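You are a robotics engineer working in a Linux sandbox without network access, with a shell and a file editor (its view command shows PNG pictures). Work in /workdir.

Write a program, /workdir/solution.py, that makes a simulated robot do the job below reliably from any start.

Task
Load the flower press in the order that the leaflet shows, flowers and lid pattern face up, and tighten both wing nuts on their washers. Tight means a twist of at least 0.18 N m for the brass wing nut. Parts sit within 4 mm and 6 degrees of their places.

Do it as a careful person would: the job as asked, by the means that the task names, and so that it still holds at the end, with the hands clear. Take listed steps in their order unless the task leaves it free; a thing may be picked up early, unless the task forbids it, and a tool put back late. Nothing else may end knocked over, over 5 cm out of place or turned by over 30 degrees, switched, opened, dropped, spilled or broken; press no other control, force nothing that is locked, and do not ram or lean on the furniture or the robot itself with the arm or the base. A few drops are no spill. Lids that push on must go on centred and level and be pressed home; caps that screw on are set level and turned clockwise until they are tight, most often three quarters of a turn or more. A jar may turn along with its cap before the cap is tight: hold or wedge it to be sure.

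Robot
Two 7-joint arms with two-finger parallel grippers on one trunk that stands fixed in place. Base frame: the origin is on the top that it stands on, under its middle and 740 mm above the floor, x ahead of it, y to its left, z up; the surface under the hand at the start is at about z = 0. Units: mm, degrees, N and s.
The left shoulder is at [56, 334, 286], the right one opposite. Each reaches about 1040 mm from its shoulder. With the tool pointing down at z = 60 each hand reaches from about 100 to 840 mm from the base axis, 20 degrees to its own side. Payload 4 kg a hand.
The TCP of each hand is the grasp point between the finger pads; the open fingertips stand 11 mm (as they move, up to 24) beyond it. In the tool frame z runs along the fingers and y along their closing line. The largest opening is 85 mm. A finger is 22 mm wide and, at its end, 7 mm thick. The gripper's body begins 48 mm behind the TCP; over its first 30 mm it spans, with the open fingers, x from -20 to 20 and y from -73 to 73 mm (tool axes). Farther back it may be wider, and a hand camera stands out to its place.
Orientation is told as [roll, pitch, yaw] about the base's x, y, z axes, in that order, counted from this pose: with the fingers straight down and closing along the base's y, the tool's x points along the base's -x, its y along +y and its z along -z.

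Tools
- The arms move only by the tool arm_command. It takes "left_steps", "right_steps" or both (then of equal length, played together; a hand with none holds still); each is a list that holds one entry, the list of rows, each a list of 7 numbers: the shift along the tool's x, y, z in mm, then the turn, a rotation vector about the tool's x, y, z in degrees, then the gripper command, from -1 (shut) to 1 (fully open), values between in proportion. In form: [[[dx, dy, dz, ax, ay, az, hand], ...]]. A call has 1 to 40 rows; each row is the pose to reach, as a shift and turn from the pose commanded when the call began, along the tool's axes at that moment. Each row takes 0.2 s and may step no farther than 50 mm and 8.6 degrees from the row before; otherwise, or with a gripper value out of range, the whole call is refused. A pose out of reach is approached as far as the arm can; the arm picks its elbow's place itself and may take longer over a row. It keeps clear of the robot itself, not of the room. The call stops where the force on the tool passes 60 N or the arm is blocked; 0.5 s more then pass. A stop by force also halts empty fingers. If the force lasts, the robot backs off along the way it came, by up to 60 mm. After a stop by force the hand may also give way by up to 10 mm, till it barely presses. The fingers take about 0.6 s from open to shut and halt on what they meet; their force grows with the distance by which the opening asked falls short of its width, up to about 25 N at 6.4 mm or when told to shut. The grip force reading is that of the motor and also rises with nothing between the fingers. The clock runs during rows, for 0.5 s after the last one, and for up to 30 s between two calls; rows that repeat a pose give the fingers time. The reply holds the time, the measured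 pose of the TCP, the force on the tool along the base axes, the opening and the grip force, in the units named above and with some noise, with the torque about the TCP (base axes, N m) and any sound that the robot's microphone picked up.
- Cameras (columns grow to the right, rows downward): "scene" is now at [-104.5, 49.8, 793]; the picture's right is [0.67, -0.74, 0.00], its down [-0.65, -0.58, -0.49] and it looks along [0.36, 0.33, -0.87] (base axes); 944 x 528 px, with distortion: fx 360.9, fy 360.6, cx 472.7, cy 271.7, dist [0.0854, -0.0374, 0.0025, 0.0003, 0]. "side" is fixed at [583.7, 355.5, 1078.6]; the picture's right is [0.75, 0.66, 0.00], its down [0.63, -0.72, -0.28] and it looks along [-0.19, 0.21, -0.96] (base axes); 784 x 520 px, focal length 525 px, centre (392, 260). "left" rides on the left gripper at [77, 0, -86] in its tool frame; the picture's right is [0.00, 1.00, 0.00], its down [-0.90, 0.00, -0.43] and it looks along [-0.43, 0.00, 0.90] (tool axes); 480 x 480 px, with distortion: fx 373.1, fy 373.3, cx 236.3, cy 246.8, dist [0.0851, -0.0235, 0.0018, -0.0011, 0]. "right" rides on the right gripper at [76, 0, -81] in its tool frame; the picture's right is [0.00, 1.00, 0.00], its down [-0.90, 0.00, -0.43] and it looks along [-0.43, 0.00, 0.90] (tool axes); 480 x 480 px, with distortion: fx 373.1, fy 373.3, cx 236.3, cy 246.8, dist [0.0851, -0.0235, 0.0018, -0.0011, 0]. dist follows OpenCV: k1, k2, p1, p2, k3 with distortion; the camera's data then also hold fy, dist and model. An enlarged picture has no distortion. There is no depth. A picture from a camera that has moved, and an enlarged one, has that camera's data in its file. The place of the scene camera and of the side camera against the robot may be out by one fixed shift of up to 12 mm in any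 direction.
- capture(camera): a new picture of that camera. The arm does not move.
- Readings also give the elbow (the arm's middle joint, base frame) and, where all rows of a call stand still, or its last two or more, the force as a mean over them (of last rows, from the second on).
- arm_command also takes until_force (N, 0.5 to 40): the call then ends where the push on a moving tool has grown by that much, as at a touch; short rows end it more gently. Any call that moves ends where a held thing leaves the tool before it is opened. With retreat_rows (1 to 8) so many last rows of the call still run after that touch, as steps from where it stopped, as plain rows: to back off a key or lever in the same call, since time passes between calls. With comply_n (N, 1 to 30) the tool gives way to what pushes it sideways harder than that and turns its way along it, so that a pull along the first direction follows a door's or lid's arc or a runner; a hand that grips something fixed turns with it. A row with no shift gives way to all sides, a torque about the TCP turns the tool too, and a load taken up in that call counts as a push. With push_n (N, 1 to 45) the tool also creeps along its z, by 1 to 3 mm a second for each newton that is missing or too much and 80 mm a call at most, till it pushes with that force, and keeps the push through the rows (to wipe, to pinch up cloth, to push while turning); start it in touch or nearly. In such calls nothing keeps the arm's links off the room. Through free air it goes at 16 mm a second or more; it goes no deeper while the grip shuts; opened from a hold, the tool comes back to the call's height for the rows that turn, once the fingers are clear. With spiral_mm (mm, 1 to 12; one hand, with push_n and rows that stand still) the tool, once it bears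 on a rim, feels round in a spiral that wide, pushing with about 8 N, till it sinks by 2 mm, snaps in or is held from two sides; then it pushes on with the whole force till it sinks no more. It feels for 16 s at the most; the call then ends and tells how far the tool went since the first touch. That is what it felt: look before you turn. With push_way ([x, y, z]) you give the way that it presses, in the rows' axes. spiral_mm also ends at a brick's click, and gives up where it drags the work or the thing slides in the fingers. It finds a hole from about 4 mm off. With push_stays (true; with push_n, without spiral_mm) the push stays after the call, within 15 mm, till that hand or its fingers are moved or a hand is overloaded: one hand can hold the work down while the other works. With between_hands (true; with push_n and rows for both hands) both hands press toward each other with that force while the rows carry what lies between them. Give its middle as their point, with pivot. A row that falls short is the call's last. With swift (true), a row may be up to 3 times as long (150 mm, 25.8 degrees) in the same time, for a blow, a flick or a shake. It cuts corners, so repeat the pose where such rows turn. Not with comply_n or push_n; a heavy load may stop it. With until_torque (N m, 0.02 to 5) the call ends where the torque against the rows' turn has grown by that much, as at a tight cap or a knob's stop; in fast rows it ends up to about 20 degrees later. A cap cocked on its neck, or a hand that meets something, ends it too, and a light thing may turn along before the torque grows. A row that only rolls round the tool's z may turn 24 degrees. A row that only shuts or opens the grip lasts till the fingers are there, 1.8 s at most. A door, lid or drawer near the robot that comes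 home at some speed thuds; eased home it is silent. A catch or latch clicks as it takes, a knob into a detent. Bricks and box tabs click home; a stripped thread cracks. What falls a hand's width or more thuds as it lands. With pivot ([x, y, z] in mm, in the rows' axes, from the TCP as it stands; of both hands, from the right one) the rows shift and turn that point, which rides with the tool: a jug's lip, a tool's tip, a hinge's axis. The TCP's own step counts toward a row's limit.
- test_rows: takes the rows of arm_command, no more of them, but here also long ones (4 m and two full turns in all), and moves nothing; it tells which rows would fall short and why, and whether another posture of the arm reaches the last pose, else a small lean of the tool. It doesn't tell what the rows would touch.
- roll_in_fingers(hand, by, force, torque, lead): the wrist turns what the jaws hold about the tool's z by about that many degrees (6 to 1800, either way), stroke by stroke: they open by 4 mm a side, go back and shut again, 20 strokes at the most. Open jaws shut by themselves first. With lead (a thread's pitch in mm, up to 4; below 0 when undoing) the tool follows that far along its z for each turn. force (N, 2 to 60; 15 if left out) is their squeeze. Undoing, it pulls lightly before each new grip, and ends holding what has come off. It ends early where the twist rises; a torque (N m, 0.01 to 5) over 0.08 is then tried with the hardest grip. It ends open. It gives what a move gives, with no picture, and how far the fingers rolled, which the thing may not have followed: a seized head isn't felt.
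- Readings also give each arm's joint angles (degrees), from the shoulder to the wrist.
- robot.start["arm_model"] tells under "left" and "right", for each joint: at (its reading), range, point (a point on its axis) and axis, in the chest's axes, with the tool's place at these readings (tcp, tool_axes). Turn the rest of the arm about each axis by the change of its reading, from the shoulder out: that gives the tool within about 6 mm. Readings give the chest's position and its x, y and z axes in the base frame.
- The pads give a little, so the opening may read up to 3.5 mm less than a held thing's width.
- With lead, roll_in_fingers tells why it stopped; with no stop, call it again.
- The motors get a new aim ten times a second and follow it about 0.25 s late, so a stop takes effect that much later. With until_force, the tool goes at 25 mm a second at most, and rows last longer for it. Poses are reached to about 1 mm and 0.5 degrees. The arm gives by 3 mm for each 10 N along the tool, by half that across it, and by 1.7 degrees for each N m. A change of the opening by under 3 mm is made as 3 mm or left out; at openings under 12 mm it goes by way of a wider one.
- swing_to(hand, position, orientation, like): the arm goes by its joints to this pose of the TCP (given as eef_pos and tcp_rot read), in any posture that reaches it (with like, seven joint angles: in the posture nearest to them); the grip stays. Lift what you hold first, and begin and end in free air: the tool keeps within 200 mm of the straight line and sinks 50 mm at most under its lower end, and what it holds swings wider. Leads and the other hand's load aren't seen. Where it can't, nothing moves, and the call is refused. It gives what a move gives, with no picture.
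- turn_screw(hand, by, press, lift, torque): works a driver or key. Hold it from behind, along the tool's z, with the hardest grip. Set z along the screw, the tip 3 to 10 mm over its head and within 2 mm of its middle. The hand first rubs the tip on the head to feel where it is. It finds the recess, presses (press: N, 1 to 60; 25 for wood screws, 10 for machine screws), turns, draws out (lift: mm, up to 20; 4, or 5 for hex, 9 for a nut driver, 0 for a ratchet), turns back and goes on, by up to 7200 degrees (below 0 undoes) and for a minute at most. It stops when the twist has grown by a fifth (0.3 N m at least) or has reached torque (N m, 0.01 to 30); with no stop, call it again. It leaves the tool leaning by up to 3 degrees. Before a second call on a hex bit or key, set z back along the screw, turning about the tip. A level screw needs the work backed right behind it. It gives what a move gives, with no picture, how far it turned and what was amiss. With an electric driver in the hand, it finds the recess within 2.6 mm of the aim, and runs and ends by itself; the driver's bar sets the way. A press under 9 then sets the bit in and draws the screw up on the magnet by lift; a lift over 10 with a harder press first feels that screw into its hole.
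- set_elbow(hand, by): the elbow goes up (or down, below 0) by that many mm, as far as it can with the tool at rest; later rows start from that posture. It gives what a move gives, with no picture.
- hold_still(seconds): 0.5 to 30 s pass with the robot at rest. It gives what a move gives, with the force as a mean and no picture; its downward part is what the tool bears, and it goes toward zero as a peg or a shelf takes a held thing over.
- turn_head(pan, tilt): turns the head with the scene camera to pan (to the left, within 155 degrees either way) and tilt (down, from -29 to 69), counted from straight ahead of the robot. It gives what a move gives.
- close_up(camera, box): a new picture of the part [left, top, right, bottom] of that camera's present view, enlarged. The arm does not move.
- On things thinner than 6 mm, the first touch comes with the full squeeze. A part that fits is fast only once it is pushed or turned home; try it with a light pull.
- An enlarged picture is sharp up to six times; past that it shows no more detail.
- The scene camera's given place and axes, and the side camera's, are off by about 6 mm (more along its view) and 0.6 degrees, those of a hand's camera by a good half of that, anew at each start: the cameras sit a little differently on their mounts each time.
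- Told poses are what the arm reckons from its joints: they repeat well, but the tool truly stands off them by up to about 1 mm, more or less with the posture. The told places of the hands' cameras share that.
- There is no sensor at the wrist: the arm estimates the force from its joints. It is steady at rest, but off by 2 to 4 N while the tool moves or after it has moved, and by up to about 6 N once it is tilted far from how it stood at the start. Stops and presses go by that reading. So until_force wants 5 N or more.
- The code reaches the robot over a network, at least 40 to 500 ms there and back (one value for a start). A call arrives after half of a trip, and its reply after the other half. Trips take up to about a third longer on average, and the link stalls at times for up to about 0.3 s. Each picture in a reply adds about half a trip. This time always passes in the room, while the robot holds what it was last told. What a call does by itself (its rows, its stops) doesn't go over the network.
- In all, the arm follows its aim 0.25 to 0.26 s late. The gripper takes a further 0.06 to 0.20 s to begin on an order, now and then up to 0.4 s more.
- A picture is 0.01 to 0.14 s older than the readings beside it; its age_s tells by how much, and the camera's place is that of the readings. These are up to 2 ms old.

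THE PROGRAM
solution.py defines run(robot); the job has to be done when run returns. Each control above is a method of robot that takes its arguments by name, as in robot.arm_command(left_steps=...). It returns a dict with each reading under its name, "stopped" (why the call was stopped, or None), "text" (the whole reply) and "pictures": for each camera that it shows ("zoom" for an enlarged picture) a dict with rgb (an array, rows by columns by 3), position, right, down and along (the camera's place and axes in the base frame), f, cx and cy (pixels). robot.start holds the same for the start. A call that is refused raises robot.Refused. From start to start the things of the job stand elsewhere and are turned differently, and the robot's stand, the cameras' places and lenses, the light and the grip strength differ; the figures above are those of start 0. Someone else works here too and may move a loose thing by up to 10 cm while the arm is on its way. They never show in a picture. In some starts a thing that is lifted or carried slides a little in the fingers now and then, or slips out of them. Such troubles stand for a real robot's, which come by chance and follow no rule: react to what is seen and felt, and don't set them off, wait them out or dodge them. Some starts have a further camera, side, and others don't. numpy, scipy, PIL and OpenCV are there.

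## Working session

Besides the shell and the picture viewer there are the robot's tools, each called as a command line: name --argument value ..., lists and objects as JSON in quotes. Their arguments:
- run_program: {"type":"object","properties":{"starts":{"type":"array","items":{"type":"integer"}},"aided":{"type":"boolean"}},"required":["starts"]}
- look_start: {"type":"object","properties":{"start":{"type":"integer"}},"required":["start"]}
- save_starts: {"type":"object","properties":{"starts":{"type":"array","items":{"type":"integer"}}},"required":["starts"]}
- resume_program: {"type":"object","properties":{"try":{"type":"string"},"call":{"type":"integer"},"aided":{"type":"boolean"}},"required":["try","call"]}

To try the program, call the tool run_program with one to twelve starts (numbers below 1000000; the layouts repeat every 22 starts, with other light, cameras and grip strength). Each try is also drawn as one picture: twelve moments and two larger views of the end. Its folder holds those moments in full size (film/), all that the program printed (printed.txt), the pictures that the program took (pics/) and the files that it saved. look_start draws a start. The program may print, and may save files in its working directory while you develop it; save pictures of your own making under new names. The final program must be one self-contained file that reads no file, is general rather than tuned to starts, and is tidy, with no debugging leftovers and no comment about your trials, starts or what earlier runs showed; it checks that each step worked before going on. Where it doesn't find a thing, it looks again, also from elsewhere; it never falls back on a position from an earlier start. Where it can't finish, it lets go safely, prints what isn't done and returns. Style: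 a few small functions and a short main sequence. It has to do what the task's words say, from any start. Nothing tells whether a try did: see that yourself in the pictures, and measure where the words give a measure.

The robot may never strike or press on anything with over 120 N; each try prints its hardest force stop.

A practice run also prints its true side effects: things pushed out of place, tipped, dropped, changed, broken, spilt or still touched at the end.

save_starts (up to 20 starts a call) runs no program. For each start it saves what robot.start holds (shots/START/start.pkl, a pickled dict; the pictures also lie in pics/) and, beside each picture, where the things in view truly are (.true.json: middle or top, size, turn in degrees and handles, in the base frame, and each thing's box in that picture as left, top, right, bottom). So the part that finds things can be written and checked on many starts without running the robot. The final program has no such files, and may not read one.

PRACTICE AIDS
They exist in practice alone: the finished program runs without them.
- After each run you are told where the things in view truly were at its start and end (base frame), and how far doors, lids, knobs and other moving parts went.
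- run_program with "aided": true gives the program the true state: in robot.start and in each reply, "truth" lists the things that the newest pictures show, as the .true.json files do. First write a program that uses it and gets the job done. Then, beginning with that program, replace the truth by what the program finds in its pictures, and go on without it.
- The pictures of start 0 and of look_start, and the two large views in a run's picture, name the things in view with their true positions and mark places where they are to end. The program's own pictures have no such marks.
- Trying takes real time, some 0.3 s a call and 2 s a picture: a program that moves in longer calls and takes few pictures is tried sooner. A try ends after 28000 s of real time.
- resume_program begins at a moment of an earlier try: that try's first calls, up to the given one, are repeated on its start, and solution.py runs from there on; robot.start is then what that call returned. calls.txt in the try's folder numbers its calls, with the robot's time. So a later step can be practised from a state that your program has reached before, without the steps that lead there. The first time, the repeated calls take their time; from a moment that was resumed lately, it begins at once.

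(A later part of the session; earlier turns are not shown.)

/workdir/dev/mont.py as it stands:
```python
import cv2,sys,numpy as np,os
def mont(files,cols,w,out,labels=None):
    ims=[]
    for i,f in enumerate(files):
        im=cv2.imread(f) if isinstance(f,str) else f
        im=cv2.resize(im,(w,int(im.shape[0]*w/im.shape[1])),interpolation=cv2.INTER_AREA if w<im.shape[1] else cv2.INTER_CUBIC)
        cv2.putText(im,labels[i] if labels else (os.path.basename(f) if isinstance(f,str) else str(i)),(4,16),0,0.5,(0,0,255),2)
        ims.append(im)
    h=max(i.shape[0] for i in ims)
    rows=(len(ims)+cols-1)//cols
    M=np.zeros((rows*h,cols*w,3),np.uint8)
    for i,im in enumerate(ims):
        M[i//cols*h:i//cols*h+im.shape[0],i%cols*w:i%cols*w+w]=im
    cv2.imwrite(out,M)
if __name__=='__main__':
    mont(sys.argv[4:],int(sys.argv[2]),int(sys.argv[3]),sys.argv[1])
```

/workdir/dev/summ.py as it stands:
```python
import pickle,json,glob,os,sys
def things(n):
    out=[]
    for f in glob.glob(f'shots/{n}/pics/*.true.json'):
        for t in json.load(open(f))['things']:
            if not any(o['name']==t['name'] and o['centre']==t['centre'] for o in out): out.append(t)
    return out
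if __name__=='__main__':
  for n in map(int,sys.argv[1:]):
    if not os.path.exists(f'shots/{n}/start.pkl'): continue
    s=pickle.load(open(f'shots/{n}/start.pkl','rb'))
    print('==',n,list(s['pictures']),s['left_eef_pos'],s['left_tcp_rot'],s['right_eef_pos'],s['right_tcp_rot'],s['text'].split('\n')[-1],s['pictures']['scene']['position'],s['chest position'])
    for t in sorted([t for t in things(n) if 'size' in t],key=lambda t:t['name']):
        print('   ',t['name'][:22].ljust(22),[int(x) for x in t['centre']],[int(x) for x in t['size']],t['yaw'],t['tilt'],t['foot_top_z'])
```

```bash
cd /workdir && cat src/e_layers.py src/f_small.py src/g_washers.py
```

```text
# Loading the layers

OPENING = WIDTH + 14
ROUND_LAYER = gripper_points(WIDTH, OPENING)


def edge_grip(layer, thickness, lean, flip, shift):
    """The tool's pose that holds a layer by its long edges, this far from their middle."""
    dip = max(thickness + 1.5, 6.3) - 6 * abs(np.sin(np.radians(lean)))
    return layer @ Pose([shift, 0, -dip], attitude(flip, lean)) @ Pose([0, 0, -finger_length(WIDTH)])


def best_grip(bench, layer, thickness):
    """How well the arm can take a layer and bring it to the press, and with which lean, flip and shift."""
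    hand, seat = bench.hand, bench.press + UP * (bench.top + thickness)

    def ease(grip):
        return min(hand.ease(grip), hand.ease(grip.lifted_to(max(grip.place[2], 105))))

    def worth(lean, flip, shift):
        grip = edge_grip(layer, thickness, lean, flip, shift)
        at_press = max(ease(edge_grip(seat, thickness, lean, flip + 90 - 90 * way, shift * way)) for way in (-1, 1))
        cramp = np.clip(bench.intrusion(grip.at(ROUND_LAYER)) - 3.5, 0, 8)
        return min(ease(grip), at_press, 16) + ease(grip) / 1000 - abs(lean) / 10 - abs(shift) / 3 - 8 * cramp - 30 * bench.missed_with(grip)

    choices = [(lean, flip, shift) for lean in range(-36, 37, 6) for flip in (0, 180) for shift in range(-60, 61, 20)]
    return max((worth(*choice), choice) for choice in choices)


def is_seated(bench, board, top):
    """Whether a board lies in line with the press, and no higher than this."""
    in_line = board.gap_to(bench.press) < 6 and abs(wrap(board.yaw - bench.press.yaw, 180)) < 5
    return in_line and board.tilt < 3 and board.place[2] < bench.press.place[2] + top + 2.2


def fallen_layer(bench, kind):
    """The layer that has left the fingers, which lies least like those on the racks, with its picture; None if it does not show."""
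    spot, view = np.append(bench.left_at[:2], RACK + 8), None

    def oddness(pose):
        askew = min(abs(pose.place[2] - RACK - THICKNESS[kind]) + pose.tilt, 8) + 8 * (bench.clearance(pose.at(BOARD.lines[0])) < 10)
        return askew - pose.gap_to(Pose(spot)) / 30 + 30 * pose.support

    for _ in range(3):
        view = bench.look_at(spot, 380, view and view.eye)
        boards = leaning_boards(view, spot)
        save(view, 'fallen', spot=spot, kind=kind, top=bench.top, press=_pl(bench.press), boards=[_pl(b) for b in boards])
        boards = [pose for pose in boards if kind_of(view, pose) == kind and not is_seated(bench, pose, BASE)]
        if boards:
            log('fallen', ps(bench.press.inverse() @ max(boards, key=oddness)), len(boards))
            return max(boards, key=oddness), view
    return None, view


def best_shove(bench, view, layer):
    """Where the shut fingers come down behind a layer's edge, and the shift that brings it out onto the bare blue table."""
    hand, level = bench.hand, Pose(layer.place, spin(layer.yaw)).lifted_to(max(layer.at(BOARD.lines[0])[:, 2].min() - 5, 0))
    clutter = (view.colour[..., 0] > view.colour[..., 2]).astype(np.float32)
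    outline = view.project(layer.at(block([-91, 91], [-30, 30], [0, -5])))
    cv2.fillConvexPoly(clutter, cv2.convexHull(outline.astype(np.int32)), 0)
    area = level.at(block(range(-88, 89, 8), range(-24, 25, 8), [0]))

    def worth(shove):
        start, shift = shove
        swept = np.vstack([area + shift, start.at(block([-10, 0, 10], [-7, 0, 7], [finger_length(0)]))])
        cramp = max(bench.intrusion((start + shift * k).at(gripper_points(0, 0))) for k in (0, 0.5, 1))
        jam = bench.intrusion(area + shift + UP * 3) - bench.intrusion(area + UP * 3)
        return (min(hand.ease(start), hand.ease(start + shift), 8) * 5 + min(bench.clearance(level.place + shift), 80)
                + (level + shift).gap_to(bench.press) / 5 - view.pixels(view.project(swept), clutter).sum()
                - 200 * (cramp > 1) - 100 * (jam > 3) - 60 * bench.missed_with(start))

    pushes = [((101 * way, 0), (-65 * way, 0)) for way in (-1, 1)]
    pushes += [((along, 40 * way), (0, -45 * way)) for way in (-1, 1) for along in (0, -35, 35, -75, 75)]
    shoves = [(level @ Pose([*behind, abs(lean) / 5], attitude(bearing(shift) + flip, lean)) @ Pose([0, 0, -finger_length(0)]),
               level.axes[:, :2] @ shift) for behind, shift in pushes for flip in (-90, 90) for lean in (0, 15, -15, 30, -30)]
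    return max(shoves, key=worth)


def shove_clear(bench, view, layer):
    """Push a layer that leans on something or lies hemmed in towards the open."""
    hand, (start, shift) = bench.hand, best_shove(bench, view, layer)
    log('shove', ps(bench.press.inverse() @ start), shift @ bench.press.axes)
    bench.misses = [start]
    hand.grip(0)
    hand.travel(start + UP * 30)
    if hand.feel(hand.trimmed(start)):
        hand.move(hand.aim + UP)
    say(hand, 'behind it')
    hand.feel(hand.aim + shift, 10)
    say(hand, 'shoved')
    hand.move(hand.aim + (UP * 40 - shift / 10), step=10)
    hand.grip(OPENING)
    bench.left_at = layer.place + shift / 2


def freed_layer(bench, kind):
    """The layer that has left the fingers, lying so that they get round it; None if it does not show."""
    for _ in range(4):
        layer, view = fallen_layer(bench, kind)
        if not layer or is_seated(bench, layer, bench.top + THICKNESS[kind]):
            break
        grip = edge_grip(layer, THICKNESS[kind], *best_grip(bench, layer, THICKNESS[kind])[1])
        log('cramp', round(bench.intrusion(grip.at(ROUND_LAYER)), 1), len(bench.misses))
        if bench.intrusion(grip.at(ROUND_LAYER)) < 6 and len(bench.misses) < 2:
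            break
        shove_clear(bench, view, layer)
    return layer


def racked_layer(bench, kind):
    """The loose layer of this kind that is easiest to take."""
    def found(view):
        bench.take_in(view)
        return kind in dict(bench.layers)

    if kind not in dict(bench.layers):
        bench.survey(found)
    return max((pose for k, pose in bench.layers if k == kind), key=lambda pose: best_grip(bench, pose, THICKNESS[kind]))


def take_layer(bench, kind, fallen):
    """Measure the layer that has fallen, or else one from the racks, from close by and take it up level by its long edges."""
    hand, thickness, last = bench.hand, THICKNESS[kind], fallen or racked_layer(bench, kind)
    bench.layers = [(k, known) for k, known in bench.layers if k != kind or known.gap_to(last) > 25]
    _, choice = best_grip(bench, last, thickness)
    hand.travel(edge_grip(last, thickness, *choice) @ Pose([0, 0, -110]))
    view = hand.look()
    layer = refine([view], LAYER, last, (8, 8, 6, 4 * bool(fallen), 4 * bool(fallen), 4), 9)
    layer = refine([view], LAYER, layer, (2, 2, 3, 2, 2, 1), 2, 0.5)
    log('layer', kind, ps(layer), kind_of(view, layer), choice)
    if not (layer.support > 0.7 and kind_of(view, layer) == kind and (fallen or has_holes(view, layer))):
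        save(view, 'layerbad', guess=_pl(last))
        bench.take_in(view)
        raise Trouble(f'the {kind} layer is not where it was')
    level, corners = Pose(layer.place, spin(layer.yaw)), block([-90, 90], [-29, 29], [0, -thickness])
    layer = layer if layer.tilt > 2 else level
    lifted = level.lifted_to(layer.at(corners)[:, 2].max() + 14)
    bench.pinch(layer, corners, edge_grip(layer, thickness, *choice), WIDTH, thickness - 1, lifted)
    check_layer(bench)


def check_layer(bench):
    """Measure how the layer sits in the fingers; tell the picture."""
    view = bench.hand.look()
    bench.measure_held(view, LAYER, (5, 1.5, 3, 1.5, 4, 1.5), 0.4)
    return view


def thread_layer(bench, thickness):
    """Lower the held layer over both bolts and let it go on the stack."""
    hand = bench.hand

    def tool_at(height, flip):
        return bench.press @ Pose([0, 0, height + thickness], spin(flip)) @ bench.held.inverse()

    bench.find_press()
    flip = max((0, 180), key=lambda flip: min(hand.ease(tool_at(z, flip)) for z in (bench.top, BOLT_TOP + 15)))
    hand.travel(tool_at(BOLT_TOP + 15, flip))
    check_layer(bench)
    hand.sink(tool_at(BOLT_TOP + 2, flip))
    touched = hand.feel(hand.trimmed(tool_at(BOLT_TOP - thickness - 7, flip)))
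    say(hand, 'entered')
    view = check_layer(bench)
    layer = bench.press.inverse() @ view.tool @ bench.held
    log('through', ps(layer)[:-11])
    holes = layer.at(block([-HOLE, HOLE], [0], [-thickness]))
    expect(not touched and holes[:, 2].max() < BOLT_TOP - 2.5, 'the layer caught on a bolt')
    near = max(bench.bolt(-1), bench.bolt(1), key=lambda tip: -norm(view.project(tip.place) - [240, 225]))
    tip = bolt_tip(hand, view, near, 3.0)
    log('tip', (tip.place - near.place) @ bench.press.axes, round(tip.support, 2))
    expect(tip.support > 0.6, 'the bolts have not come through the layer')
    fingertips = bench.held.inverse().at(block([-11, 11], [0], [finger_length(WIDTH)]))
    seat = tool_at(bench.top + 0.7 - min(fingertips[:, 2].min() + thickness, 0), flip)
    hand.feel(hand.trimmed(seat))
    say(hand, 'down')
    expect(bench.holds() and hand.now.place[2] < seat.place[2] + 3, 'the layer does not go down to the stack')
    bench.release(OPENING)


def load_layer(bench, kind):
    """Put a layer on the stack and see that it lies there face up."""
    thickness = THICKNESS[kind]
    bench.hand.grip(OPENING)
    fallen = bench.left_at is not None and freed_layer(bench, kind)
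    if not (fallen and is_seated(bench, fallen, bench.top + thickness)):
        take_layer(bench, kind, fallen)
        thread_layer(bench, thickness)
    view = bench.find_press()
    log('ON?', kind, kind_of(view, bench.press + UP * (bench.top + thickness)))
    expect(kind_of(view, bench.press + UP * (bench.top + thickness)) == kind, 'the layer does not lie on the stack')
    bench.top += thickness


# Seeing the washers and the wing nuts

WASHER_WIDTH, WASHER_THICKNESS, DECK, RIB = 20.0, 2.0, 8.0, 15.0
RIM = ring(WASHER_WIDTH / 2, UP * WASHER_THICKNESS, 48)
WASHER_CORNERS = np.vstack([RIM, RIM * [1, 1, 0]])
WASHER_FACE = Shape([RIM, ring(3.4, UP * WASHER_THICKNESS)], pitch=0.5)
WASHER = Shape(WASHER_FACE.lines, [WASHER_CORNERS], pitch=0.5)
HARDWARE_BLOCK = Shape([rounded(190, 44, 1)], pitch=2.0)

SPAN, HUB_HEIGHT, LEAD_IN, PITCH = 34.0, 10.0, 4.0, 1.0
WING = np.array([(x, y, z) for x, z in ((4.8, 1.7), (12, 4.5), (16.5, 10), (17, 14.9), (15, 18), (11, 18), (4.8, 9))
                 for y in (-1.7, 1.7)])
HUB = np.vstack([ring(6.95, count=36), ring(6, UP * HUB_HEIGHT, 36)])
NUT = Shape([ring(6, UP * HUB_HEIGHT), ring(3.25, UP * HUB_HEIGHT)], [HUB, WING, WING * [-1, 1, 1]], pitch=0.5)
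NUT_CORNERS = np.vstack(NUT.solids)
NUT_MIDDLE = UP * 9


def washer_spots(view):
    """Places where the picture shows a ring of a washer's size, taken to lie as high as the washers' ribs."""
    spots = seek(view, WASHER, [Pose(view.middle(RIB))], 330, 1.0)
    return [spot.place for spot in spots if spot.support > 0.35][:6]


def washer_in(view, point, radius=8.0):
    """The steel washer near this point, level or tipped; its pose is that of its underside."""
    level = locate(view, WASHER, [Pose(point)], radius, 0.4, (2, 2, 6, 0, 0, 0))
    if level.support:
        level = refine([view], WASHER_FACE, level, (1, 1, 6, 0, 0, 0), 1.2, 0.2)
        level = refine([view], WASHER, level, (1, 1, 6, 0, 0, 0), 0.3, 0.2)
    if level.support > 0.75:
        return level
    poses = [Pose(point, turn(spin(yaw) @ [tilt, 0, 0])) for yaw in range(0, 360, 45) for tilt in (22, 40)]
    tipped = locate(view, WASHER, poses, radius, 0.4, (2, 2, 6, 12, 12, 0))
    tipped = refine([view], WASHER, tipped, (1, 1, 6, 12, 12, 0), 0.8, 0.2) if tipped.support else tipped
    return tipped if tipped.support > level.support + 0.08 else level


def brass_spots(view):
    """The middles of nut-sized patches of brass colour, the largest first, taken to lie on the table."""
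    centre = view.middle(7)
    x, y, colours, shows = view.plan(Pose(centre), [min(norm(centre - view.eye), 400)] * 2)
    red, green, blue = np.moveaxis(np.log(colours + 6), -1, 0)
    brass = shows & (green - blue > 0.5) & (green - blue > 1.2 * (red - green))
    labels, _ = ndimage.label(ndimage.binary_dilation(brass, iterations=4))
    sizes = np.bincount(labels[brass], minlength=1)
    return [centre + [x[labels == k].mean(), y[labels == k].mean(), 0] for k in np.argsort(-sizes) if 12 < sizes[k] < 900][:8]


def nut_in(view, point, radius=14.0, known=None):
    """The wing nut near this point, lying or standing either way up; its pose is that of its seating face."""
    rough = [known] if known else []
    for tilt, count in ((95, 2), (117, 1), (0, 1), (180, 1)):
        poses = [Pose(point, spin(yaw) @ turn([tilt, 0, 0])) @ Pose(-NUT_MIDDLE) for yaw in np.arange(30) * (12 if tilt % 180 else 6)]
        found = seek(view, NUT, poses, radius + 9 * (tilt > 0), 0.5)[:count]
        rough += found + [pose.turned([-18, 0, 0]) for pose in found[:1] if tilt == 95]
    fits = [refine([view], NUT, pose, (4, 4, 4, 6, 6, 6), 2.5, 0.4) for pose in rough]
    fits = [refine([view], NUT, pose, (4, 4, 4, 6, 6, 6), 1.0, 0.25) for pose in fits if pose.support > 0.4]
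    return max(fits + [Pose(point)], key=lambda pose: pose.support * min(pose.seen + 0.4, 1))


def resting_place(bench, view, spot):
    """Where a spot that was taken to be on the table really is if the press covers it."""
    on_lid = view.slid(spot, bench.top + 6)
    return on_lid if bench.clearance(on_lid) == 0 else spot


def find_part(bench, end, spots_in, part_in, middle, half):
    """Search for a washer or nut for this bolt; tell its pose and the last picture of it.

    It has to show at one place from two sides, which its likeness on the leaflet does not."""
    hand = bench.hand

    def found(view):
        part, places = Pose(UP), [resting_place(bench, view, spot) for spot in spots_in(view)]
        for place in sorted(places, key=bench.clearance):
            if part.support < 0.7 and bench.bolt(-end).gap_to(Pose(place)) > 15:
                part = max(part, part_in(hand.enlarge(view, place, half), place), key=lambda pose: pose.support)
                log('part?', place, ps(part))
        if part.support < 0.55:
            return None
        view = bench.look_at(part.at(middle), 450, view.eye)
        again = part_in(hand.enlarge(view, part.at(middle), half), part.at(middle))
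        log('again', ps(again))
        return (again, view) if again.support > 0.72 and again.gap_to(part) < 11 and again.place[2] < BOLT_TOP + 15 else None

    return bench.survey(found, bench.press.place if bench.left_at is None else np.append(bench.left_at[:2], 10))


def close_look(bench, point, half):
    """An enlarged picture round a point, less what the press hides of it."""
    close = bench.hand.enlarge(bench.hand.look(), point, half)
    if bench.clearance(point) > 0:
        close.hide(bench.press.at(block([-89, 89], [-28, 28], [BASE, bench.top + 1])))
    return close


def check_part(bench, shape):
    """Measure how a washer or a nut sits in the fingers; tell the picture."""
    view = bench.hand.look()
    close = bench.hand.enlarge(view, (view.tool @ bench.held).at(bench.load.mean(0)), 23)
    bench.measure_held(close, shape, (2, 2, 2, 5, 5, 5), 0.18)
    return view


def put_on_bolt(bench, end, shape, depth):
    """Lower the held washer or nut over a bolt, to this far under its tip, and let it go."""
    hand = bench.hand
    tip, axes = bench.bolt(end), spin((hand.aim @ bench.held).yaw)

    def tool_at(height):
        return Pose(tip.place + UP * height, axes) @ bench.held.inverse()

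    axes = max((spin(yaw) @ axes for yaw in sorted(range(-180, 180, 30), key=abs)),
               key=lambda turned: bench.merit(Pose(tip.place, turned) @ bench.held.inverse()))
    for nudge in (0, 0, 0.9, -0.9):
        hand.travel(tool_at(28))
        view = check_part(bench, shape)
        tip = bolt_tip(hand, view, bench.bolt(end), 4.0)
        log('tip', tip.place - bench.bolt(end).place, round(tip.support, 2))
        if tip.support < 0.6:
            bench.find_press()
            tip = bench.bolt(end)
            continue
        tip = tip + hand.aim.axes[:, 0] * nudge
        hand.sink(tool_at(2))
        hand.feel(hand.trimmed(tool_at(-depth)), 6)
        say(hand, 'lowered')
        check_part(bench, shape)
        part = hand.now @ bench.held
        log('part', part.place - tip.place, round(part.tilt, 1))
        if part.place[2] < tip.place[2] - 2 and part.gap_to(tip) < 2:
            return bench.release(hand.gap + 12)
    raise Trouble('the part does not go over the bolt')


# Fitting the washers

def closing_line(view, washer):
    """The bearing along which the fingers get past a washer's rim: its level diameter, or else across the rib under it."""
    if washer.tilt > 10:
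        return bearing(np.cross(UP, washer.axes[:, 2]))
    under = view.slid(washer.place, RIB) + UP * (DECK - RIB)
    deck = locate(view, HARDWARE_BLOCK, [Pose(under, spin(yaw)) for yaw in range(0, 180, 3)], 32, 1.0, (2, 2, 0, 0, 0, 3))
    log('deck', ps(deck))
    return deck.yaw


def rim_grip(washer, line):
    return Pose(washer.place + UP * (finger_length(WASHER_WIDTH) - 4), attitude(line + 90))


def low_grip(bench, washer):
    """The grip on a washer that lies flat: the hand leans far over, so that the fingertips' corners get down to its rim."""
    def worth(grip):
        cramp = np.clip(bench.intrusion(grip.at(gripper_points(WASHER_WIDTH, WASHER_WIDTH + 12))) - 2.5, 0, 8)
        return bench.merit(grip) - 8 * cramp - 30 * bench.missed_with(grip) - abs(angles_of(grip.axes)[1] - 61) / 4

    return max((Pose(washer.place, spin(yaw)) @ Pose([-2.5, 0, -1.8], attitude(0, lean)) @ Pose([11, 0, -finger_length(WASHER_WIDTH)])
                for yaw in range(0, 360, 15) for lean in (61, 53)), key=worth)


def measure_washer(bench, washer, hover):
    """The loose washer near this pose, seen from close by."""
    bench.hand.travel(hover)
    seen = washer_in(close_look(bench, washer.place, 22), washer.place, 10)
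    log('washer', ps(seen))
    expect(seen.support > 0.7, 'the washer is not where it was')
    return seen


def take_washer(bench, end):
    """Find a washer and take it by its rim: from above if it stands clear of what it lies on, or else from the side."""
    hand = bench.hand
    hand.grip(WASHER_WIDTH + 12)
    washer, view = find_part(bench, end, washer_spots, washer_in, UP, 22)
    if not bench.open_side.any():
        way = (bench.press.place - washer.place) * [1, 1, 0]
        bench.open_side = way / norm(way)
    line = max(closing_line(view, washer) + np.array([0, 180]), key=lambda line: bench.merit(rim_grip(washer, line)))
    washer = measure_washer(bench, washer, hand.clear(rim_grip(washer, line)))
    if (washer.tilt > 10 or abs(washer.place[2] - RIB) < 2.5) and len(bench.misses) % 3 < 2:
        return bench.pinch(washer, WASHER_CORNERS, rim_grip(washer, line), WASHER_WIDTH, 3.5)
    grip = low_grip(bench, washer)
    log('low grip', ps(grip), round(hand.ease(grip)))
    seen = measure_washer(bench, washer, grip @ Pose([0, 0, -60]))
    bench.pinch(seen, WASHER_CORNERS, grip + (seen.place - washer.place), WASHER_WIDTH, 3.5, gaps=(22, 19, 16))


def fit_washer(bench, end):
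    """Put a washer on a bolt and see that it lies flat on the lid."""
    if bench.left_at is None or not washer_is_on(bench, end):
        take_washer(bench, end)
        check_part(bench, WASHER)
        put_on_bolt(bench, end, WASHER, BOLT_TOP - bench.top - 5)
        expect(washer_is_on(bench, end), 'the washer does not lie round the bolt')


def washer_is_on(bench, end):
    """Whether a washer lies flat on the lid round this bolt."""
    view = bench.find_press()
    seat = bench.bolt(end, bench.top)
    washer = washer_in(bench.hand.enlarge(view, seat.place, 18), seat.place, 4)
    log('WASHER ON?', washer.place - seat.place, round(washer.support, 2))
    return washer.support > 0.6 and washer.tilt < 10 and norm(washer.place - seat.place) < 3
```

```bash
cd /workdir && cat src/h_nuts.py src/z_main.py; cat dev/inj.py dev/x9.py dev/dbg.py dev/mk.py
```

```text
# Standing a wing nut up and setting it on its bolt

HOVER = Pose([0, 0, -56])


def settled(bench, view, nut):
    """The nut's pose slid along the line of sight until it rests on the surface that it is nearest to."""
    low = nut.at(NUT_CORNERS)[:, 2].min()
    drop = min((level - low for level in (0, DECK, bench.press.place[2] + bench.top)), key=abs)
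    return Pose(view.slid(nut.place, nut.place[2] + drop), nut.axes) if abs(drop) < 3 else nut


def measure_nut(bench, nut):
    """The loose nut near this pose, seen from where the hand is."""
    close = close_look(bench, nut.at(NUT_MIDDLE), 32)
    seen = nut_in(close, nut.at(NUT_MIDDLE), 12, nut)
    log('nut', ps(seen))
    if seen.support < 0.8:
        save(close, 'nutbad', guess=_pl(nut))
    expect(seen.support > 0.6, 'the nut is not where it was')
    return settled(bench, close, seen if seen.axes[:, 0] @ nut.axes[:, 0] > 0 else seen.turned(UP * 180))


def close_in(bench, nut, grip_for):
    """Hover a little way behind the grip for a nut, and measure the nut until both agree."""
    for _ in range(3):
        grip = grip_for(nut)
        expect(bench.hand.ease(grip) > -3, 'the nut is out of reach as it lies')
        bench.hand.travel(grip @ HOVER)
        nut = measure_nut(bench, nut)
        change = grip.inverse() @ grip_for(nut)
        if norm(change.place) < 6 and norm(turn_of(change.axes)) < 8:
            return nut
        expect(norm(turn_of(change.axes)) < 30, 'the nut does not lie as it did')
    raise Trouble('the nut does not keep still')


def top_grip(nut, twist, lean, shift):
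    """A grip from above, turned by this much from the line of the wings; also the width and the depth that it takes."""
    corners, yaw = nut.at(NUT_CORNERS), nut.yaw + 90 + twist
    across = corners @ spin(yaw)[:, 1]
    middle = (corners[across < across.min() + 1].mean(0) + corners[across > across.max() - 1].mean(0)) / 2
    height = max(corners[:, 2].min() + 0.5 + abs(lean) / 5, middle[2] - 8)
    tips = Pose([*middle[:2], height], attitude(yaw, lean)) + spin(yaw)[:, 0] * shift
    return tips @ Pose([0, 0, -finger_length(np.ptp(across))]), np.ptp(across), middle[2] - height


def best_top_grip(bench, nut, twists):
    """The plainest twist, lean and shift whose grip clears the press, has the nut in sight and has not failed before."""
    def worth(twist, lean, shift):
        grip, width, _ = top_grip(nut, twist, lean, shift)
        cramp = np.clip(bench.intrusion(grip.at(gripper_points(width, width + 14))) - 1, 0, 8)
        hidden = bench.intrusion(np.linspace(nut.at(NUT_MIDDLE), (grip @ HOVER).at(bench.hand.camera.place), 30)) > 3
        oddness = abs(wrap(twist, 180)) / 20 + abs(lean) / 2 + abs(shift) / 2
        return bench.merit(grip) - 8 * cramp - 25 * hidden - 20 * bench.missed_with(grip) - oddness

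    return max(((twist, lean, shift) for twist in twists for lean in (0, 12, -12) for shift in (0, 5, -5)), key=lambda choice: worth(*choice))


def take_from_above(bench, nut, twists):
    choice = best_top_grip(bench, nut, twists)
    log('twist', np.round(choice))
    bench.hand.grip(top_grip(nut, *choice)[1] + 10)
    nut = close_in(bench, nut, lambda nut: top_grip(nut, *choice)[0])
    grip, width, depth = top_grip(nut, *choice)
    bench.pinch(nut, NUT_CORNERS, grip, width, depth - 1)


def leaning_grip(nut):
    """The grip on a lying nut's wing tips from which the hand can stand it up."""
    corner = Pose(nut.at(UP * 14.5), attitude(bearing(nut.axes[:, 2]), 50)).lifted_to(nut.at(NUT_CORNERS)[:, 2].min() + 1)
    return corner @ Pose([11, 0, -finger_length(SPAN)])


def over_lid(bench, end, axes):
    """The tool's pose with these axes that holds the nut just over the middle of the lid, a little towards one end."""
    nut = Pose([0, 0, 0], axes) @ bench.held
    fingertips = block([-11, 11], [0], [finger_length(bench.hand.gap)]) @ axes.T
    low = np.vstack([nut.at(NUT_CORNERS), fingertips])[:, 2].min()
    return Pose(bench.press.at([15 * end, 0, bench.top + 0.6 - low]) - nut.at(NUT_MIDDLE) * [1, 1, 0], axes)


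def set_down(bench, pose):
    """Lower the held nut to the lid, let it go and draw back; tell how it was laid and how it lies."""
    hand = bench.hand
    hand.travel(pose + UP * 20)
    hand.feel(hand.trimmed(pose), 6)
    say(hand, 'set down')
    expect(bench.holds(), 'the nut has slipped out of the fingers')
    laid = hand.now @ bench.held
    bench.release(SPAN + 11)
    hand.move(hand.aim @ Pose([0, 0, -45]), step=15)
    return laid, measure_nut(bench, laid)


def lay_on_lid(bench, end, nut):
    """Bring a nut to the lid: upright, or lying with its wings level and to a side from which the hand can lean in."""
    def worth(pose):
        laid = pose @ bench.held
        grips = [leaning_grip(Pose(laid.place, spin(play) @ laid.axes)) for play in (-20, 20) if laid.tilt > 45]
        return min(bench.merit(grip) for grip in grips + [pose]) + sum(bench.hand.ease(grip) for grip in grips) / 100

    for _ in range(4):
        take_from_above(bench, nut, [*range(0, 360, 30), *(bench.press.yaw - nut.yaw + np.arange(0, 360, 90))])
        lean = angles_of(bench.hand.aim.axes)[1]
        held = Pose(UP, attitude(0, lean)) @ bench.held
        lean -= np.copysign(np.clip(held.tilt - 92, 0, 30), held.axes[0, 2]) * (bench.hand.gap > SPAN - 2)
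        bench.find_press()
        laid, nut = set_down(bench, max((over_lid(bench, end, attitude(yaw, lean)) for yaw in range(0, 360, 10)), key=worth))
        if nut.tilt < 15 or nut.tilt < 104 and nut.axes[:, 2] @ laid.axes[:, 2] > 0.93:
            return nut
    raise Trouble('the nut does not lie as it is laid')


def stand_up(bench, end, nut):
    """Take a nut that lies on the lid with the hand leaning one way, and set it down with the hand leaning the other."""
    nut = close_in(bench, nut, leaning_grip)
    bench.pinch(nut, NUT_CORNERS, leaning_grip(nut), SPAN, 2.5)
    check_part(bench, NUT)
    yaw, lean, _ = angles_of(bench.hand.aim.axes)
    lean = max(lean - (bench.hand.aim @ bench.held).tilt + 10, -40)
    poses = (over_lid(bench, end, attitude(yaw + k, lean)) for k in sorted(range(-180, 180, 15), key=abs))
    _, nut = set_down(bench, max(poses, key=bench.merit))
    expect(nut.tilt < 15, 'the nut did not stay upright')
    return nut


def fit_nut(bench, end):
    """Find a wing nut, get it upright and set it on a bolt."""
    if bench.left_at is not None and nut_on(bench, end):
        return
    nut, _ = find_part(bench, end, brass_spots, nut_in, NUT_MIDDLE, 36)
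    nut = lay_on_lid(bench, end, nut)
    take_from_above(bench, stand_up(bench, end, nut) if nut.tilt > 45 else nut, (0, 180))
    check_part(bench, NUT)
    expect((bench.hand.aim @ bench.held).tilt < 15, 'the nut did not stay upright')
    bench.bolts_bare = False
    put_on_bolt(bench, end, NUT, LEAD_IN - 0.4)
    expect(nut_on(bench, end), 'the nut does not stand on the bolt')


def nut_on(bench, end):
    """The nut that stands on this bolt, or None."""
    view = bench.find_press()
    guess = bench.bolt(end, BOLT_TOP - LEAD_IN - 3)
    nut = nut_in(bench.hand.enlarge(view, guess.at(NUT_MIDDLE), 28), guess.at(NUT_MIDDLE), 6)
    log('NUT ON?', ps(nut), nut.place - guess.place)
    return nut if nut.support > 0.6 and nut.tilt < 8 and nut.gap_to(guess) < 3 and nut.place[2] < BOLT_TOP - 2 else None


# Tightening

PUSH, TIGHT, LEAST_TIGHT = 40.0, 0.36, 0.25


def on_wings(nut, turned=0.0, depth=-1.5, lean=(0, 0, 0)):
    """The tool's pose with the wings between the fingertips, which are aimed this far under the top of the hub."""
    hub = Pose(nut.place + UP * (HUB_HEIGHT - depth), turn(lean) @ attitude(nut.yaw - turned))
    return hub @ Pose([0, 0, -finger_length(4)])


def reach_over(bench, end):
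    """Measure the nut on a bolt from close by, and bring the open fingers round it with half a turn to go."""
    hand, nut = bench.hand, nut_on(bench, end)
    expect(nut, 'there is no nut on the bolt')
    flip = max((0, 180), key=lambda flip: min(hand.ease(on_wings(nut, flip + turned)) for turned in range(0, 181, 15)))
    nut = nut.turned(UP * flip)
    hand.grip(SPAN + 11)
    hand.travel(on_wings(nut) + UP * 45)
    nut = refine([close_look(bench, nut.at(NUT_MIDDLE), 26)], NUT, nut, (2, 2, 2, 2, 2, 4), 2.5, 0.25)
    log('over', ps(nut))
    expect(nut.support > 0.6, 'the nut is not where it was')
    nut = Pose(nut.place, spin(nut.yaw))
    hand.sink(on_wings(nut))
    return nut


def shut_on_wings(hand):
    hand.grip(0)
    expect(2 < hand.gap < 6, 'the fingers have not shut on the wings')


def let_go_of_wings(hand, nut, turned):
    """Take the weight off before opening, and open wide before rising."""
    hand.move(on_wings(nut, turned, 1), step=6)
    hand.grip(SPAN + 11)


def swing_back(hand, nut):
    """Go back by half a turn with the fingers open; tell the nut's pose one stroke further down."""
    nut, turned = nut + UP * -PITCH / 2, wrap(nut.yaw - angles_of(hand.aim.axes)[0] - 90) + 90
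    hand.play([on_wings(nut, angle) for angle in (*np.linspace(turned, 0, 9), 0)])
    return nut


def free_stroke(hand, nut):
    """Half a turn of a nut that runs freely, under a light push that keeps the press still."""
    shut_on_wings(hand)
    hand.play([on_wings(nut, turned, 5.5) for turned in (0, *np.linspace(0, 180, 9), 180)])
    say(hand, 'free')
    let_go_of_wings(hand, nut, 180)


def follow_press(bench, end, nut):
    """Look past the fingers at the lid, to see how far the press has turned along with the nut; tell its yaw."""
    view, lid = bench.hand.look(), Pose(UP)
    pivot = Pose(nut.place, bench.press.axes).lifted_to(bench.press.place[2] + bench.top)
    for angle in (0, -3, -6, -10, -14, -19):
        if lid.support < 0.9:
            fit = refine([view], LID, pivot.turned(UP * angle) @ Pose([-end * HOLE, 0, 0]), (1, 1, 0, 0, 0, 2), 2.5, 0.8)
            lid = max(lid, fit, key=lambda pose: pose.support)
    log('   lid', round(wrap(lid.yaw - pivot.yaw), 1), round(lid.support, 2), round(lid.seen, 2))
    if lid.support > 0.78:
        bench.press = lid + UP * -bench.top
    return bench.press.yaw


def net_twist(twists):
    """The last readings of the twist, less what they were while the nut ran freely."""
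    return np.mean(twists[-3:]) - np.clip(np.median(twists), -0.2, 0.1)


def firm_stroke(bench, end, nut, twists):
    """Up to half a turn in small steps, noting the twist; tell whether the nut is tight.

    The hand bears down hard and leans towards the far end of the press, so that the table's friction holds it."""
    hand, give, lean = bench.hand, np.zeros(3), bench.press.axes[:, 1] * -3 * end
    yaw = follow_press(bench, end, nut)
    shut_on_wings(hand)
    try:
        for turned in [0] * 5 + list(range(10, 181, 10)):
            give += (hand.force - UP * PUSH) / [3, 3, 4] * (0.3 if turned else 1)
            expect(not hand.move(on_wings(nut, turned, 0, lean) + give, step=4), 'the hand was stopped on the nut')
            twists += [hand.torque[2]] if turned else []
            log('  firm', turned, hand.force, hand.torque[2], give, hand.gap, round(wrap(angles_of(hand.now.axes)[0] - nut.yaw + turned), 1))
            if net_twist(twists) > TIGHT:
                return True
            if turned and turned % 20 == 0 and abs(wrap(follow_press(bench, end, nut) - yaw)) > 6:
                expect(net_twist(twists) > LEAST_TIGHT, 'the press turns along before the nut is tight')
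                return True
        return False
    finally:
        hand.move(on_wings(nut, turned - 10, 0, lean) + give)
        let_go_of_wings(hand, nut, turned - 10)


def tighten_nut(bench, end):
    """Run a nut down its bolt and tighten it on its washer."""
    hand, twists = bench.hand, [0.0, 0.0]
    nut = reach_over(bench, end)
    seat = bench.press.place[2] + bench.top + WASHER_THICKNESS
    while min(nut.place[2], BOLT_TOP - LEAD_IN) > seat + 1.7 * PITCH:
        free_stroke(hand, nut)
        follow_press(bench, end, nut)
        nut = swing_back(hand, nut)
    ck(bench, f'rundown{end}')
    for _ in range(7):
        if firm_stroke(bench, end, nut, twists):
            nut = nut_on(bench, end)
            expect(nut and nut.place[2] < seat + 2, 'the nut does not sit down on its washer')
            bench.posts[end] = SPAN / 2 + 2, seat + 20
            return print(f'A wing nut is tight at {net_twist(twists):.2f} N m.')
        nut = swing_back(hand, nut)
    raise Trouble('the nut does not get tight')


# The job

def achieve(bench, step, tries=9):
    """Try a step until it works, letting go safely whenever it does not; tell whether it has."""
    bench.left_at, bench.misses = None, []
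    for _ in range(tries):
        try:
            step()
            return True
        except (Trouble, bench.hand.robot.Refused) as trouble:
            print(f'Trying again: {trouble}.')
            log('TROUBLE', trouble, bench.hand.reply['time'], bench.hand.reply['stopped'])
            with contextlib.suppress(Trouble, bench.hand.robot.Refused):
                bench.recover()
    return False


def steps_of_job(bench):
    steps = [('find the press', bench.calibrate)]
    steps += [(f'load layer {k + 1} ({kind})', partial(load_layer, bench, kind)) for k, kind in enumerate(LEAFLET_ORDER)]
    steps += [(f'fit the {name} washer', partial(fit_washer, bench, end)) for name, end in ENDS]
    for name, end in ENDS:
        steps += [(f'set on the {name} wing nut', partial(fit_nut, bench, end)),
                  (f'tighten the {name} wing nut', partial(tighten_nut, bench, end))]
    return steps


def run(robot):
    side = 'left' if robot.start['pictures']['scene']['along'][1] > 0 else 'right'
    bench = Bench(Hand(robot, side))
    steps = steps_of_job(bench)
    while steps and achieve(bench, steps[0][1]):
        log('DONE', steps[0][0], bench.hand.reply['time'])
        steps.pop(0)
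        ck(bench, f'left{len(steps)}')
    bench.hand.move(bench.hand.aim.lifted_to(max(bench.hand.aim.place[2], 220)))
    print('Not done: ' + '; '.join(step[0] for step in steps) if steps else 'The press is loaded and both wing nuts are tight.')
import zlib
class Inj:
    """dev only: lets the held thing fall at a random row of the carry"""
    def __init__(s,robot):
        s.r=robot; s.count=None; s.rng=np.random.default_rng(zlib.crc32(robot.start['pictures']['scene']['rgb'].tobytes())+SEED)
    def __getattr__(s,k): return getattr(s.r,k)
    def arm_command(s,**kw):
        key=[k for k in kw if k.endswith('_steps')][0]; rows=kw[key][0]; side=key.split('_')[0]
        if s.count is not None and s.bench.holds() and len(rows)>3 and 'until_force' not in kw:
            if s.count<len(rows)-2:
                k=s.count; s.count=None; g=rows[0][6]; op=min((s.bench.hand.gap+22)/42.5-1,1)
                rows=rows[:k]+[r[:6]+[op] for r in rows[k:k+2]]
                s.r.arm_command(**{key:[rows]})
                s.r.hold_still(seconds=0.5)
                rep=dict(s.r.arm_command(**{key:[[[0,0,0,0,0,0,g]]]}))
                rep['stopped']='injected: the held thing left the tool'
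                log('INJECT',k,rep[side+'_eef_pos'])
                return rep
            s.count-=len(rows)-2
        return s.r.arm_command(**kw)
SEED=0
import zlib
class Inj:
    """dev only: lets the held thing fall at a random row of the carry"""
    def __init__(s,robot):
        s.r=robot; s.count=None; s.rng=np.random.default_rng(zlib.crc32(robot.start['pictures']['scene']['rgb'].tobytes())+SEED)
    def __getattr__(s,k): return getattr(s.r,k)
    def arm_command(s,**kw):
        key=[k for k in kw if k.endswith('_steps')][0]; rows=kw[key][0]; side=key.split('_')[0]
        if s.count is not None and s.bench.holds() and len(rows)>3 and 'until_force' not in kw:
            if s.count<len(rows)-2:
                k=s.count; s.count=None; g=rows[0][6]; op=min((s.bench.hand.gap+22)/42.5-1,1)
                rows=rows[:k]+[r[:6]+[op] for r in rows[k:k+2]]
                s.r.arm_command(**{key:[rows]})
                s.r.hold_still(seconds=0.5)
                rep=dict(s.r.arm_command(**{key:[[[0,0,0,0,0,0,g]]]}))
                rep['stopped']='injected: the held thing left the tool'
                log('INJECT',k,rep[side+'_eef_pos'])
                return rep
            s.count-=len(rows)-2
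        return s.r.arm_command(**kw)
SEED=0

def run(robot):
    robot=Inj(robot)
    side = 'left' if robot.start['pictures']['scene']['along'][1] > 0 else 'right'
    bench = robot.bench = Bench(Hand(robot, side))
    steps = steps_of_job(bench)
    while steps:
        n=steps[0][0]; R=robot.rng
        robot.count=None
        if 'washer' in n: robot.count=int(R.integers(2,8))
        elif 'set on' in n: robot.count=int(R.integers(2,12)) if R.random()<0.7 else int(R.integers(12,50))
        elif 'layer' in n and R.random()<0.35: robot.count=int(R.integers(2,30))
        if not achieve(bench, steps[0][1]): break
        log('DONE', steps[0][0], bench.hand.reply['time'])
        steps.pop(0)
        ck(bench, f'left{len(steps)}')
    robot.count=None
    bench.look_at(bench.press.place,380)


import pickle as _pk
np.set_printoptions(precision=2,suppress=True,linewidth=200)
_N=[0]
def save(view,name,**extra):
    _N[0]+=1
    d={k:v for k,v in view.__dict__.items() if k not in('colour','clear')}
    d.update(tool=(view.tool.place,view.tool.axes),told=(view.told.place,view.told.axes),**extra)
    _pk.dump(d,open(f'v{_N[0]:03d}_{name}.pkl','wb'))
LOG=open('log.txt','w')
def log(*a):
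    print(*a,file=LOG,flush=True)
def ps(p): return f'{p.place} ypr{angles_of(p.axes@DOWNWARD)} s{p.support:.2f}/{p.seen:.2f}'
def say(h,tag):
    log(f"{h.reply['time']:.0f}s",tag,h.now.place,angles_of(h.now.axes).round(1),'err',h.now.place-h.aim.place,'gap',h.gap,'F',h.force,'T',h.torque,'q',h.joints.round().astype(int),(h.reply["stopped"] or "")[:100],"OOR"*("out of reach" in h.reply["text"]))
def _pl(p): return None if p is None else [p.place.tolist(),np.asarray(p.axes).tolist()]
def _up(p): return None if p is None else Pose(p[0],np.array(p[1]))
def ck(b,name):
    h=b.hand
    d=dict(side=h.side,shoulder=h.shoulder.tolist(),mount=h.mount.tolist(),camera=_pl(h.camera),aim=_pl(h.aim),aim_gap=h.aim_gap,time=h.reply['time'],bench={})
    for k,v in b.__dict__.items():
        if isinstance(v,Pose): d['bench'][k]=('P',_pl(v))
        elif isinstance(v,(set,dict)): d['bench'][k]=('V',v)
        elif isinstance(v,np.ndarray): d['bench'][k]=('A',v.tolist())
        elif isinstance(v,(int,float,str,type(None))): d['bench'][k]=('V',float(v) if isinstance(v,float) else v)
    h.note(h.robot.hold_still(seconds=0.5))
    d['time']=h.reply['time']
    open(f'ck_{name}.txt','w').write(repr(d))
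def resume(robot,d):
    h=Hand.__new__(Hand);h.robot=robot;h.side=d['side'];h.sign=1 if h.side=='left' else -1
    h.shoulder=np.array(d['shoulder']);h.burden=np.zeros((1,3));h.mount=np.array(d['mount']);h.camera=_up(d['camera'])
    h.note(robot.hold_still(seconds=0.5));h.aim=_up(d['aim']) or h.now;h.aim_gap=d['aim_gap']
    b=Bench(h)
    for k,(t,v) in d['bench'].items(): setattr(b,k,_up(v) if t=='P' else np.array(v) if t=='A' else v)
    return b
import sys,glob
src=''.join(open(f).read() for f in sorted(glob.glob('/workdir/src/*.py')))+open('/workdir/dev/dbg.py').read()
if len(sys.argv)>2:
    txt=open(f'/workdir/runs/{sys.argv[2]}/ck_{sys.argv[3]}.txt').read()
    src+='STATE='+txt+'\n'
    import numpy as np
    t=eval(txt)['time']
    calls=[l.split() for l in open(f'/workdir/runs/{sys.argv[2]}/calls.txt') if l[0].isdigit()]
    c=[l for l in calls if l[3]=='hold_still' and abs(float(l[1])-t)<0.6]
    print('resume at',c)
if sys.argv[1]!='-': src+=open(f'/workdir/dev/{sys.argv[1]}.py').read()
open('/workdir/solution.py','w').write(src)
```

```bash
cd /workdir && cat dev/ed.py dev/ld.py; python dev/summ.py 0 | cut -c1-200 | head -40; cat dev/t48.py | head -50; ls runs | tail -20
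```

```text
def sub(f,a,b):
    s=open('/workdir/src/'+f).read(); assert s.count(a)==1,(f,a[:60],s.count(a)); open('/workdir/src/'+f,'w').write(s.replace(a,b))
def between(f,a,b,new):
    "replace from the start of a up to (not including) b"
    s=open('/workdir/src/'+f).read(); assert s.count(a)==1,(f,a,s.count(a)); i=s.index(a); j=s.index(b,i+len(a)) if b else len(s)
    open('/workdir/src/'+f,'w').write(s[:i]+new+s[j:])
import sys,glob,pickle,numpy as np,cv2,os,time
sys.path.insert(0,'/workdir/dev')
from mont import mont
np.set_printoptions(precision=2,suppress=True,linewidth=200)
for _f in sorted(glob.glob('/workdir/src/*.py')): exec(compile(open(_f).read(),_f,'exec'))
def log(*a): print(*a)
def load(path,mount=None):
    d=pickle.load(open(path,'rb'))
    v=View.__new__(View);v.__dict__.update(d)
    if 'tcp' in d: v.tool=Pose(d['tcp'],d['tool'])
    else: v.tool=Pose(*d['tool'])
    v.told=Pose(*d['told'])
    if mount is not None: v.correct(mount)
    v.prepare();return v
def bgr(v): return np.ascontiguousarray(v.rgb[:,:,::-1])
def draw(v,shape,pose,im=None,col=(0,255,0),up=1):
    if im is None:
        im=bgr(v);im[v.clear==0]=im[v.clear==0]//4*3+np.array([0,0,40],np.uint8)
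        im=cv2.resize(im,None,fx=up,fy=up,interpolation=cv2.INTER_CUBIC)
    if pose is not None:
        pts,_=shape.edges(v,pose)
        for u in ((v.project(pose.at(pts))+.5)*up-.5).round().astype(int):
            if 0<=u[0]<im.shape[1] and 0<=u[1]<im.shape[0]: im[u[1],u[0]]=col
    return im
def ps(p): return f'{p.place} ypr{angles_of(p.axes@DOWNWARD)} s{p.support:.2f}/{p.seen:.2f}'
import json
def ckd(run,name): return eval(open(f'/workdir/runs/{run}/ck_{name}.txt').read())
def upp(p): return Pose(p[0],np.array(p[1]))
def pic(run,name,gap,d):
    j=json.load(open(f'/workdir/runs/{run}/pics/{name}.json')); j['rgb']=cv2.imread(f'/workdir/runs/{run}/pics/{name}.png')[:,:,::-1].copy()
    class H: pass
    h=H();h.gap=gap;h.camera=upp(d['camera']);h.mount=np.array(d['mount']);h.now=camera_pose(j)@h.camera.inverse()
    return View(j,h)
== 0 ['scene', 'right', 'left', 'side'] [167.9, 662.6, 351.1] [0.0, 0.0, 0.0] [375.1, 31.7, 300.9] [0.0, 0.0, -0.1] head pan, tilt: [41.9, 60.7] [-104.5   49.8  793. ] [0.1, -0.1, 286.0]
    blue daisy blotter     [179, 503, 14] [176, 54, 3] 175.0 0 [12.0, 15.0]
    brass wing nut         [350, 379, 6] [34, 13, 18] -67.0 95 [-2.0, 13.0]
    brass wing nut         [342, 650, 6] [34, 13, 18] 93.0 95 [-2.0, 13.0]
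    corrugated card layer  [643, 649, 14] [176, 54, 4] -176.0 0 [12.0, 17.0]
    corrugated card layer  [185, 586, 14] [176, 54, 4] 175.0 0 [12.0, 17.0]
    corrugated card layer  [653, 483, 14] [176, 54, 4] -176.0 0 [12.0, 17.0]
    corrugated card layer  [172, 421, 14] [176, 54, 4] 175.0 0 [12.0, 17.0]
    cream fern blotter     [648, 566, 14] [176, 54, 3] -176.0 0 [12.0, 15.0]
    flower press base      [422, 599, 33] [176, 54, 65] 111.0 0 [0.0, 65.0]
    flower press leaflet   [451, 209, 133] [420, 193, 265] 173.0 0 [0.0, 265.0]
    pink viola blotter     [192, 669, 14] [176, 54, 3] 175.0 0 [12.0, 15.0]
    ribbed drying rack     [182, 545, 6] [114, 312, 12] 175.0 0 [0.0, 12.0]
    steel washer           [457, 402, 16] [20, 19, 2] 170.0 0 [15.0, 17.0]
    steel washer           [408, 411, 16] [20, 19, 2] 170.0 0 [15.0, 17.0]
    white tray             [580, -35, 12] [200, 150, 24] 0.0 0 [0.0, 24.0]
    wooden press lid       [658, 400, 17] [176, 54, 10] -176.0 0 [12.0, 22.0]
exec(open('dev/ld.py').read())
ims=[]
for run in sorted(os.path.basename(r) for r in glob.glob('runs/03[67]_*')):
    if not os.path.exists(f'runs/{run}/ck_left12.txt'): continue
    d=ckd(run,'left12'); press=upp(d['bench']['press'][1]); top=d['bench']['top'][1]
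    calls=[l.split() for l in open(f'runs/{run}/calls.txt') if l[0].isdigit()]
    caps=[float(c[1]) for c in calls if c[3]=='capture']
    fs=sorted(glob.glob(f'runs/{run}/pics/*_{d["side"]}.json'),key=lambda f:int(os.path.basename(f).split('_')[0]));fs=fs[len(fs)-len(caps):]
    sel=[f for f,t in zip(fs,caps) if t<d['time']]
    for f in sel[-1:] if run!='037_start7' else [sel[-5],sel[-3],sel[-1]]:
        v=pic(run,os.path.basename(f)[:-5],68,d)
        x,y,c,shows=v.plan(press+UP*top,(86,24))
        logs=np.log(c+8);border, middle = shows & ((np.abs(y) > 21) | (np.abs(x) > 80)), shows & (np.abs(x) < 50) & (np.abs(y) < 12)
        g=np.median(logs[border],axis=0);r,gr,b=(logs[middle]-g).T
        print(run,np.median(c[border],axis=0),round(g[2]-g[0],2),np.percentile(r-b,[50,80,90,98]))
        ims.append(np.ascontiguousarray(c[:,:,::-1].astype(np.uint8)))
mont(ims,4,346,'view/a.png',['']*30)
035_start10
035_start2
035_start6
036_start14
036_start17
036_start21
036_start38
036_start5
036_start8
037_start0
037_start13
037_start18
037_start19
037_start20
037_start6
037_start7
037_start81
038_start10
038_start2
038_start6
```

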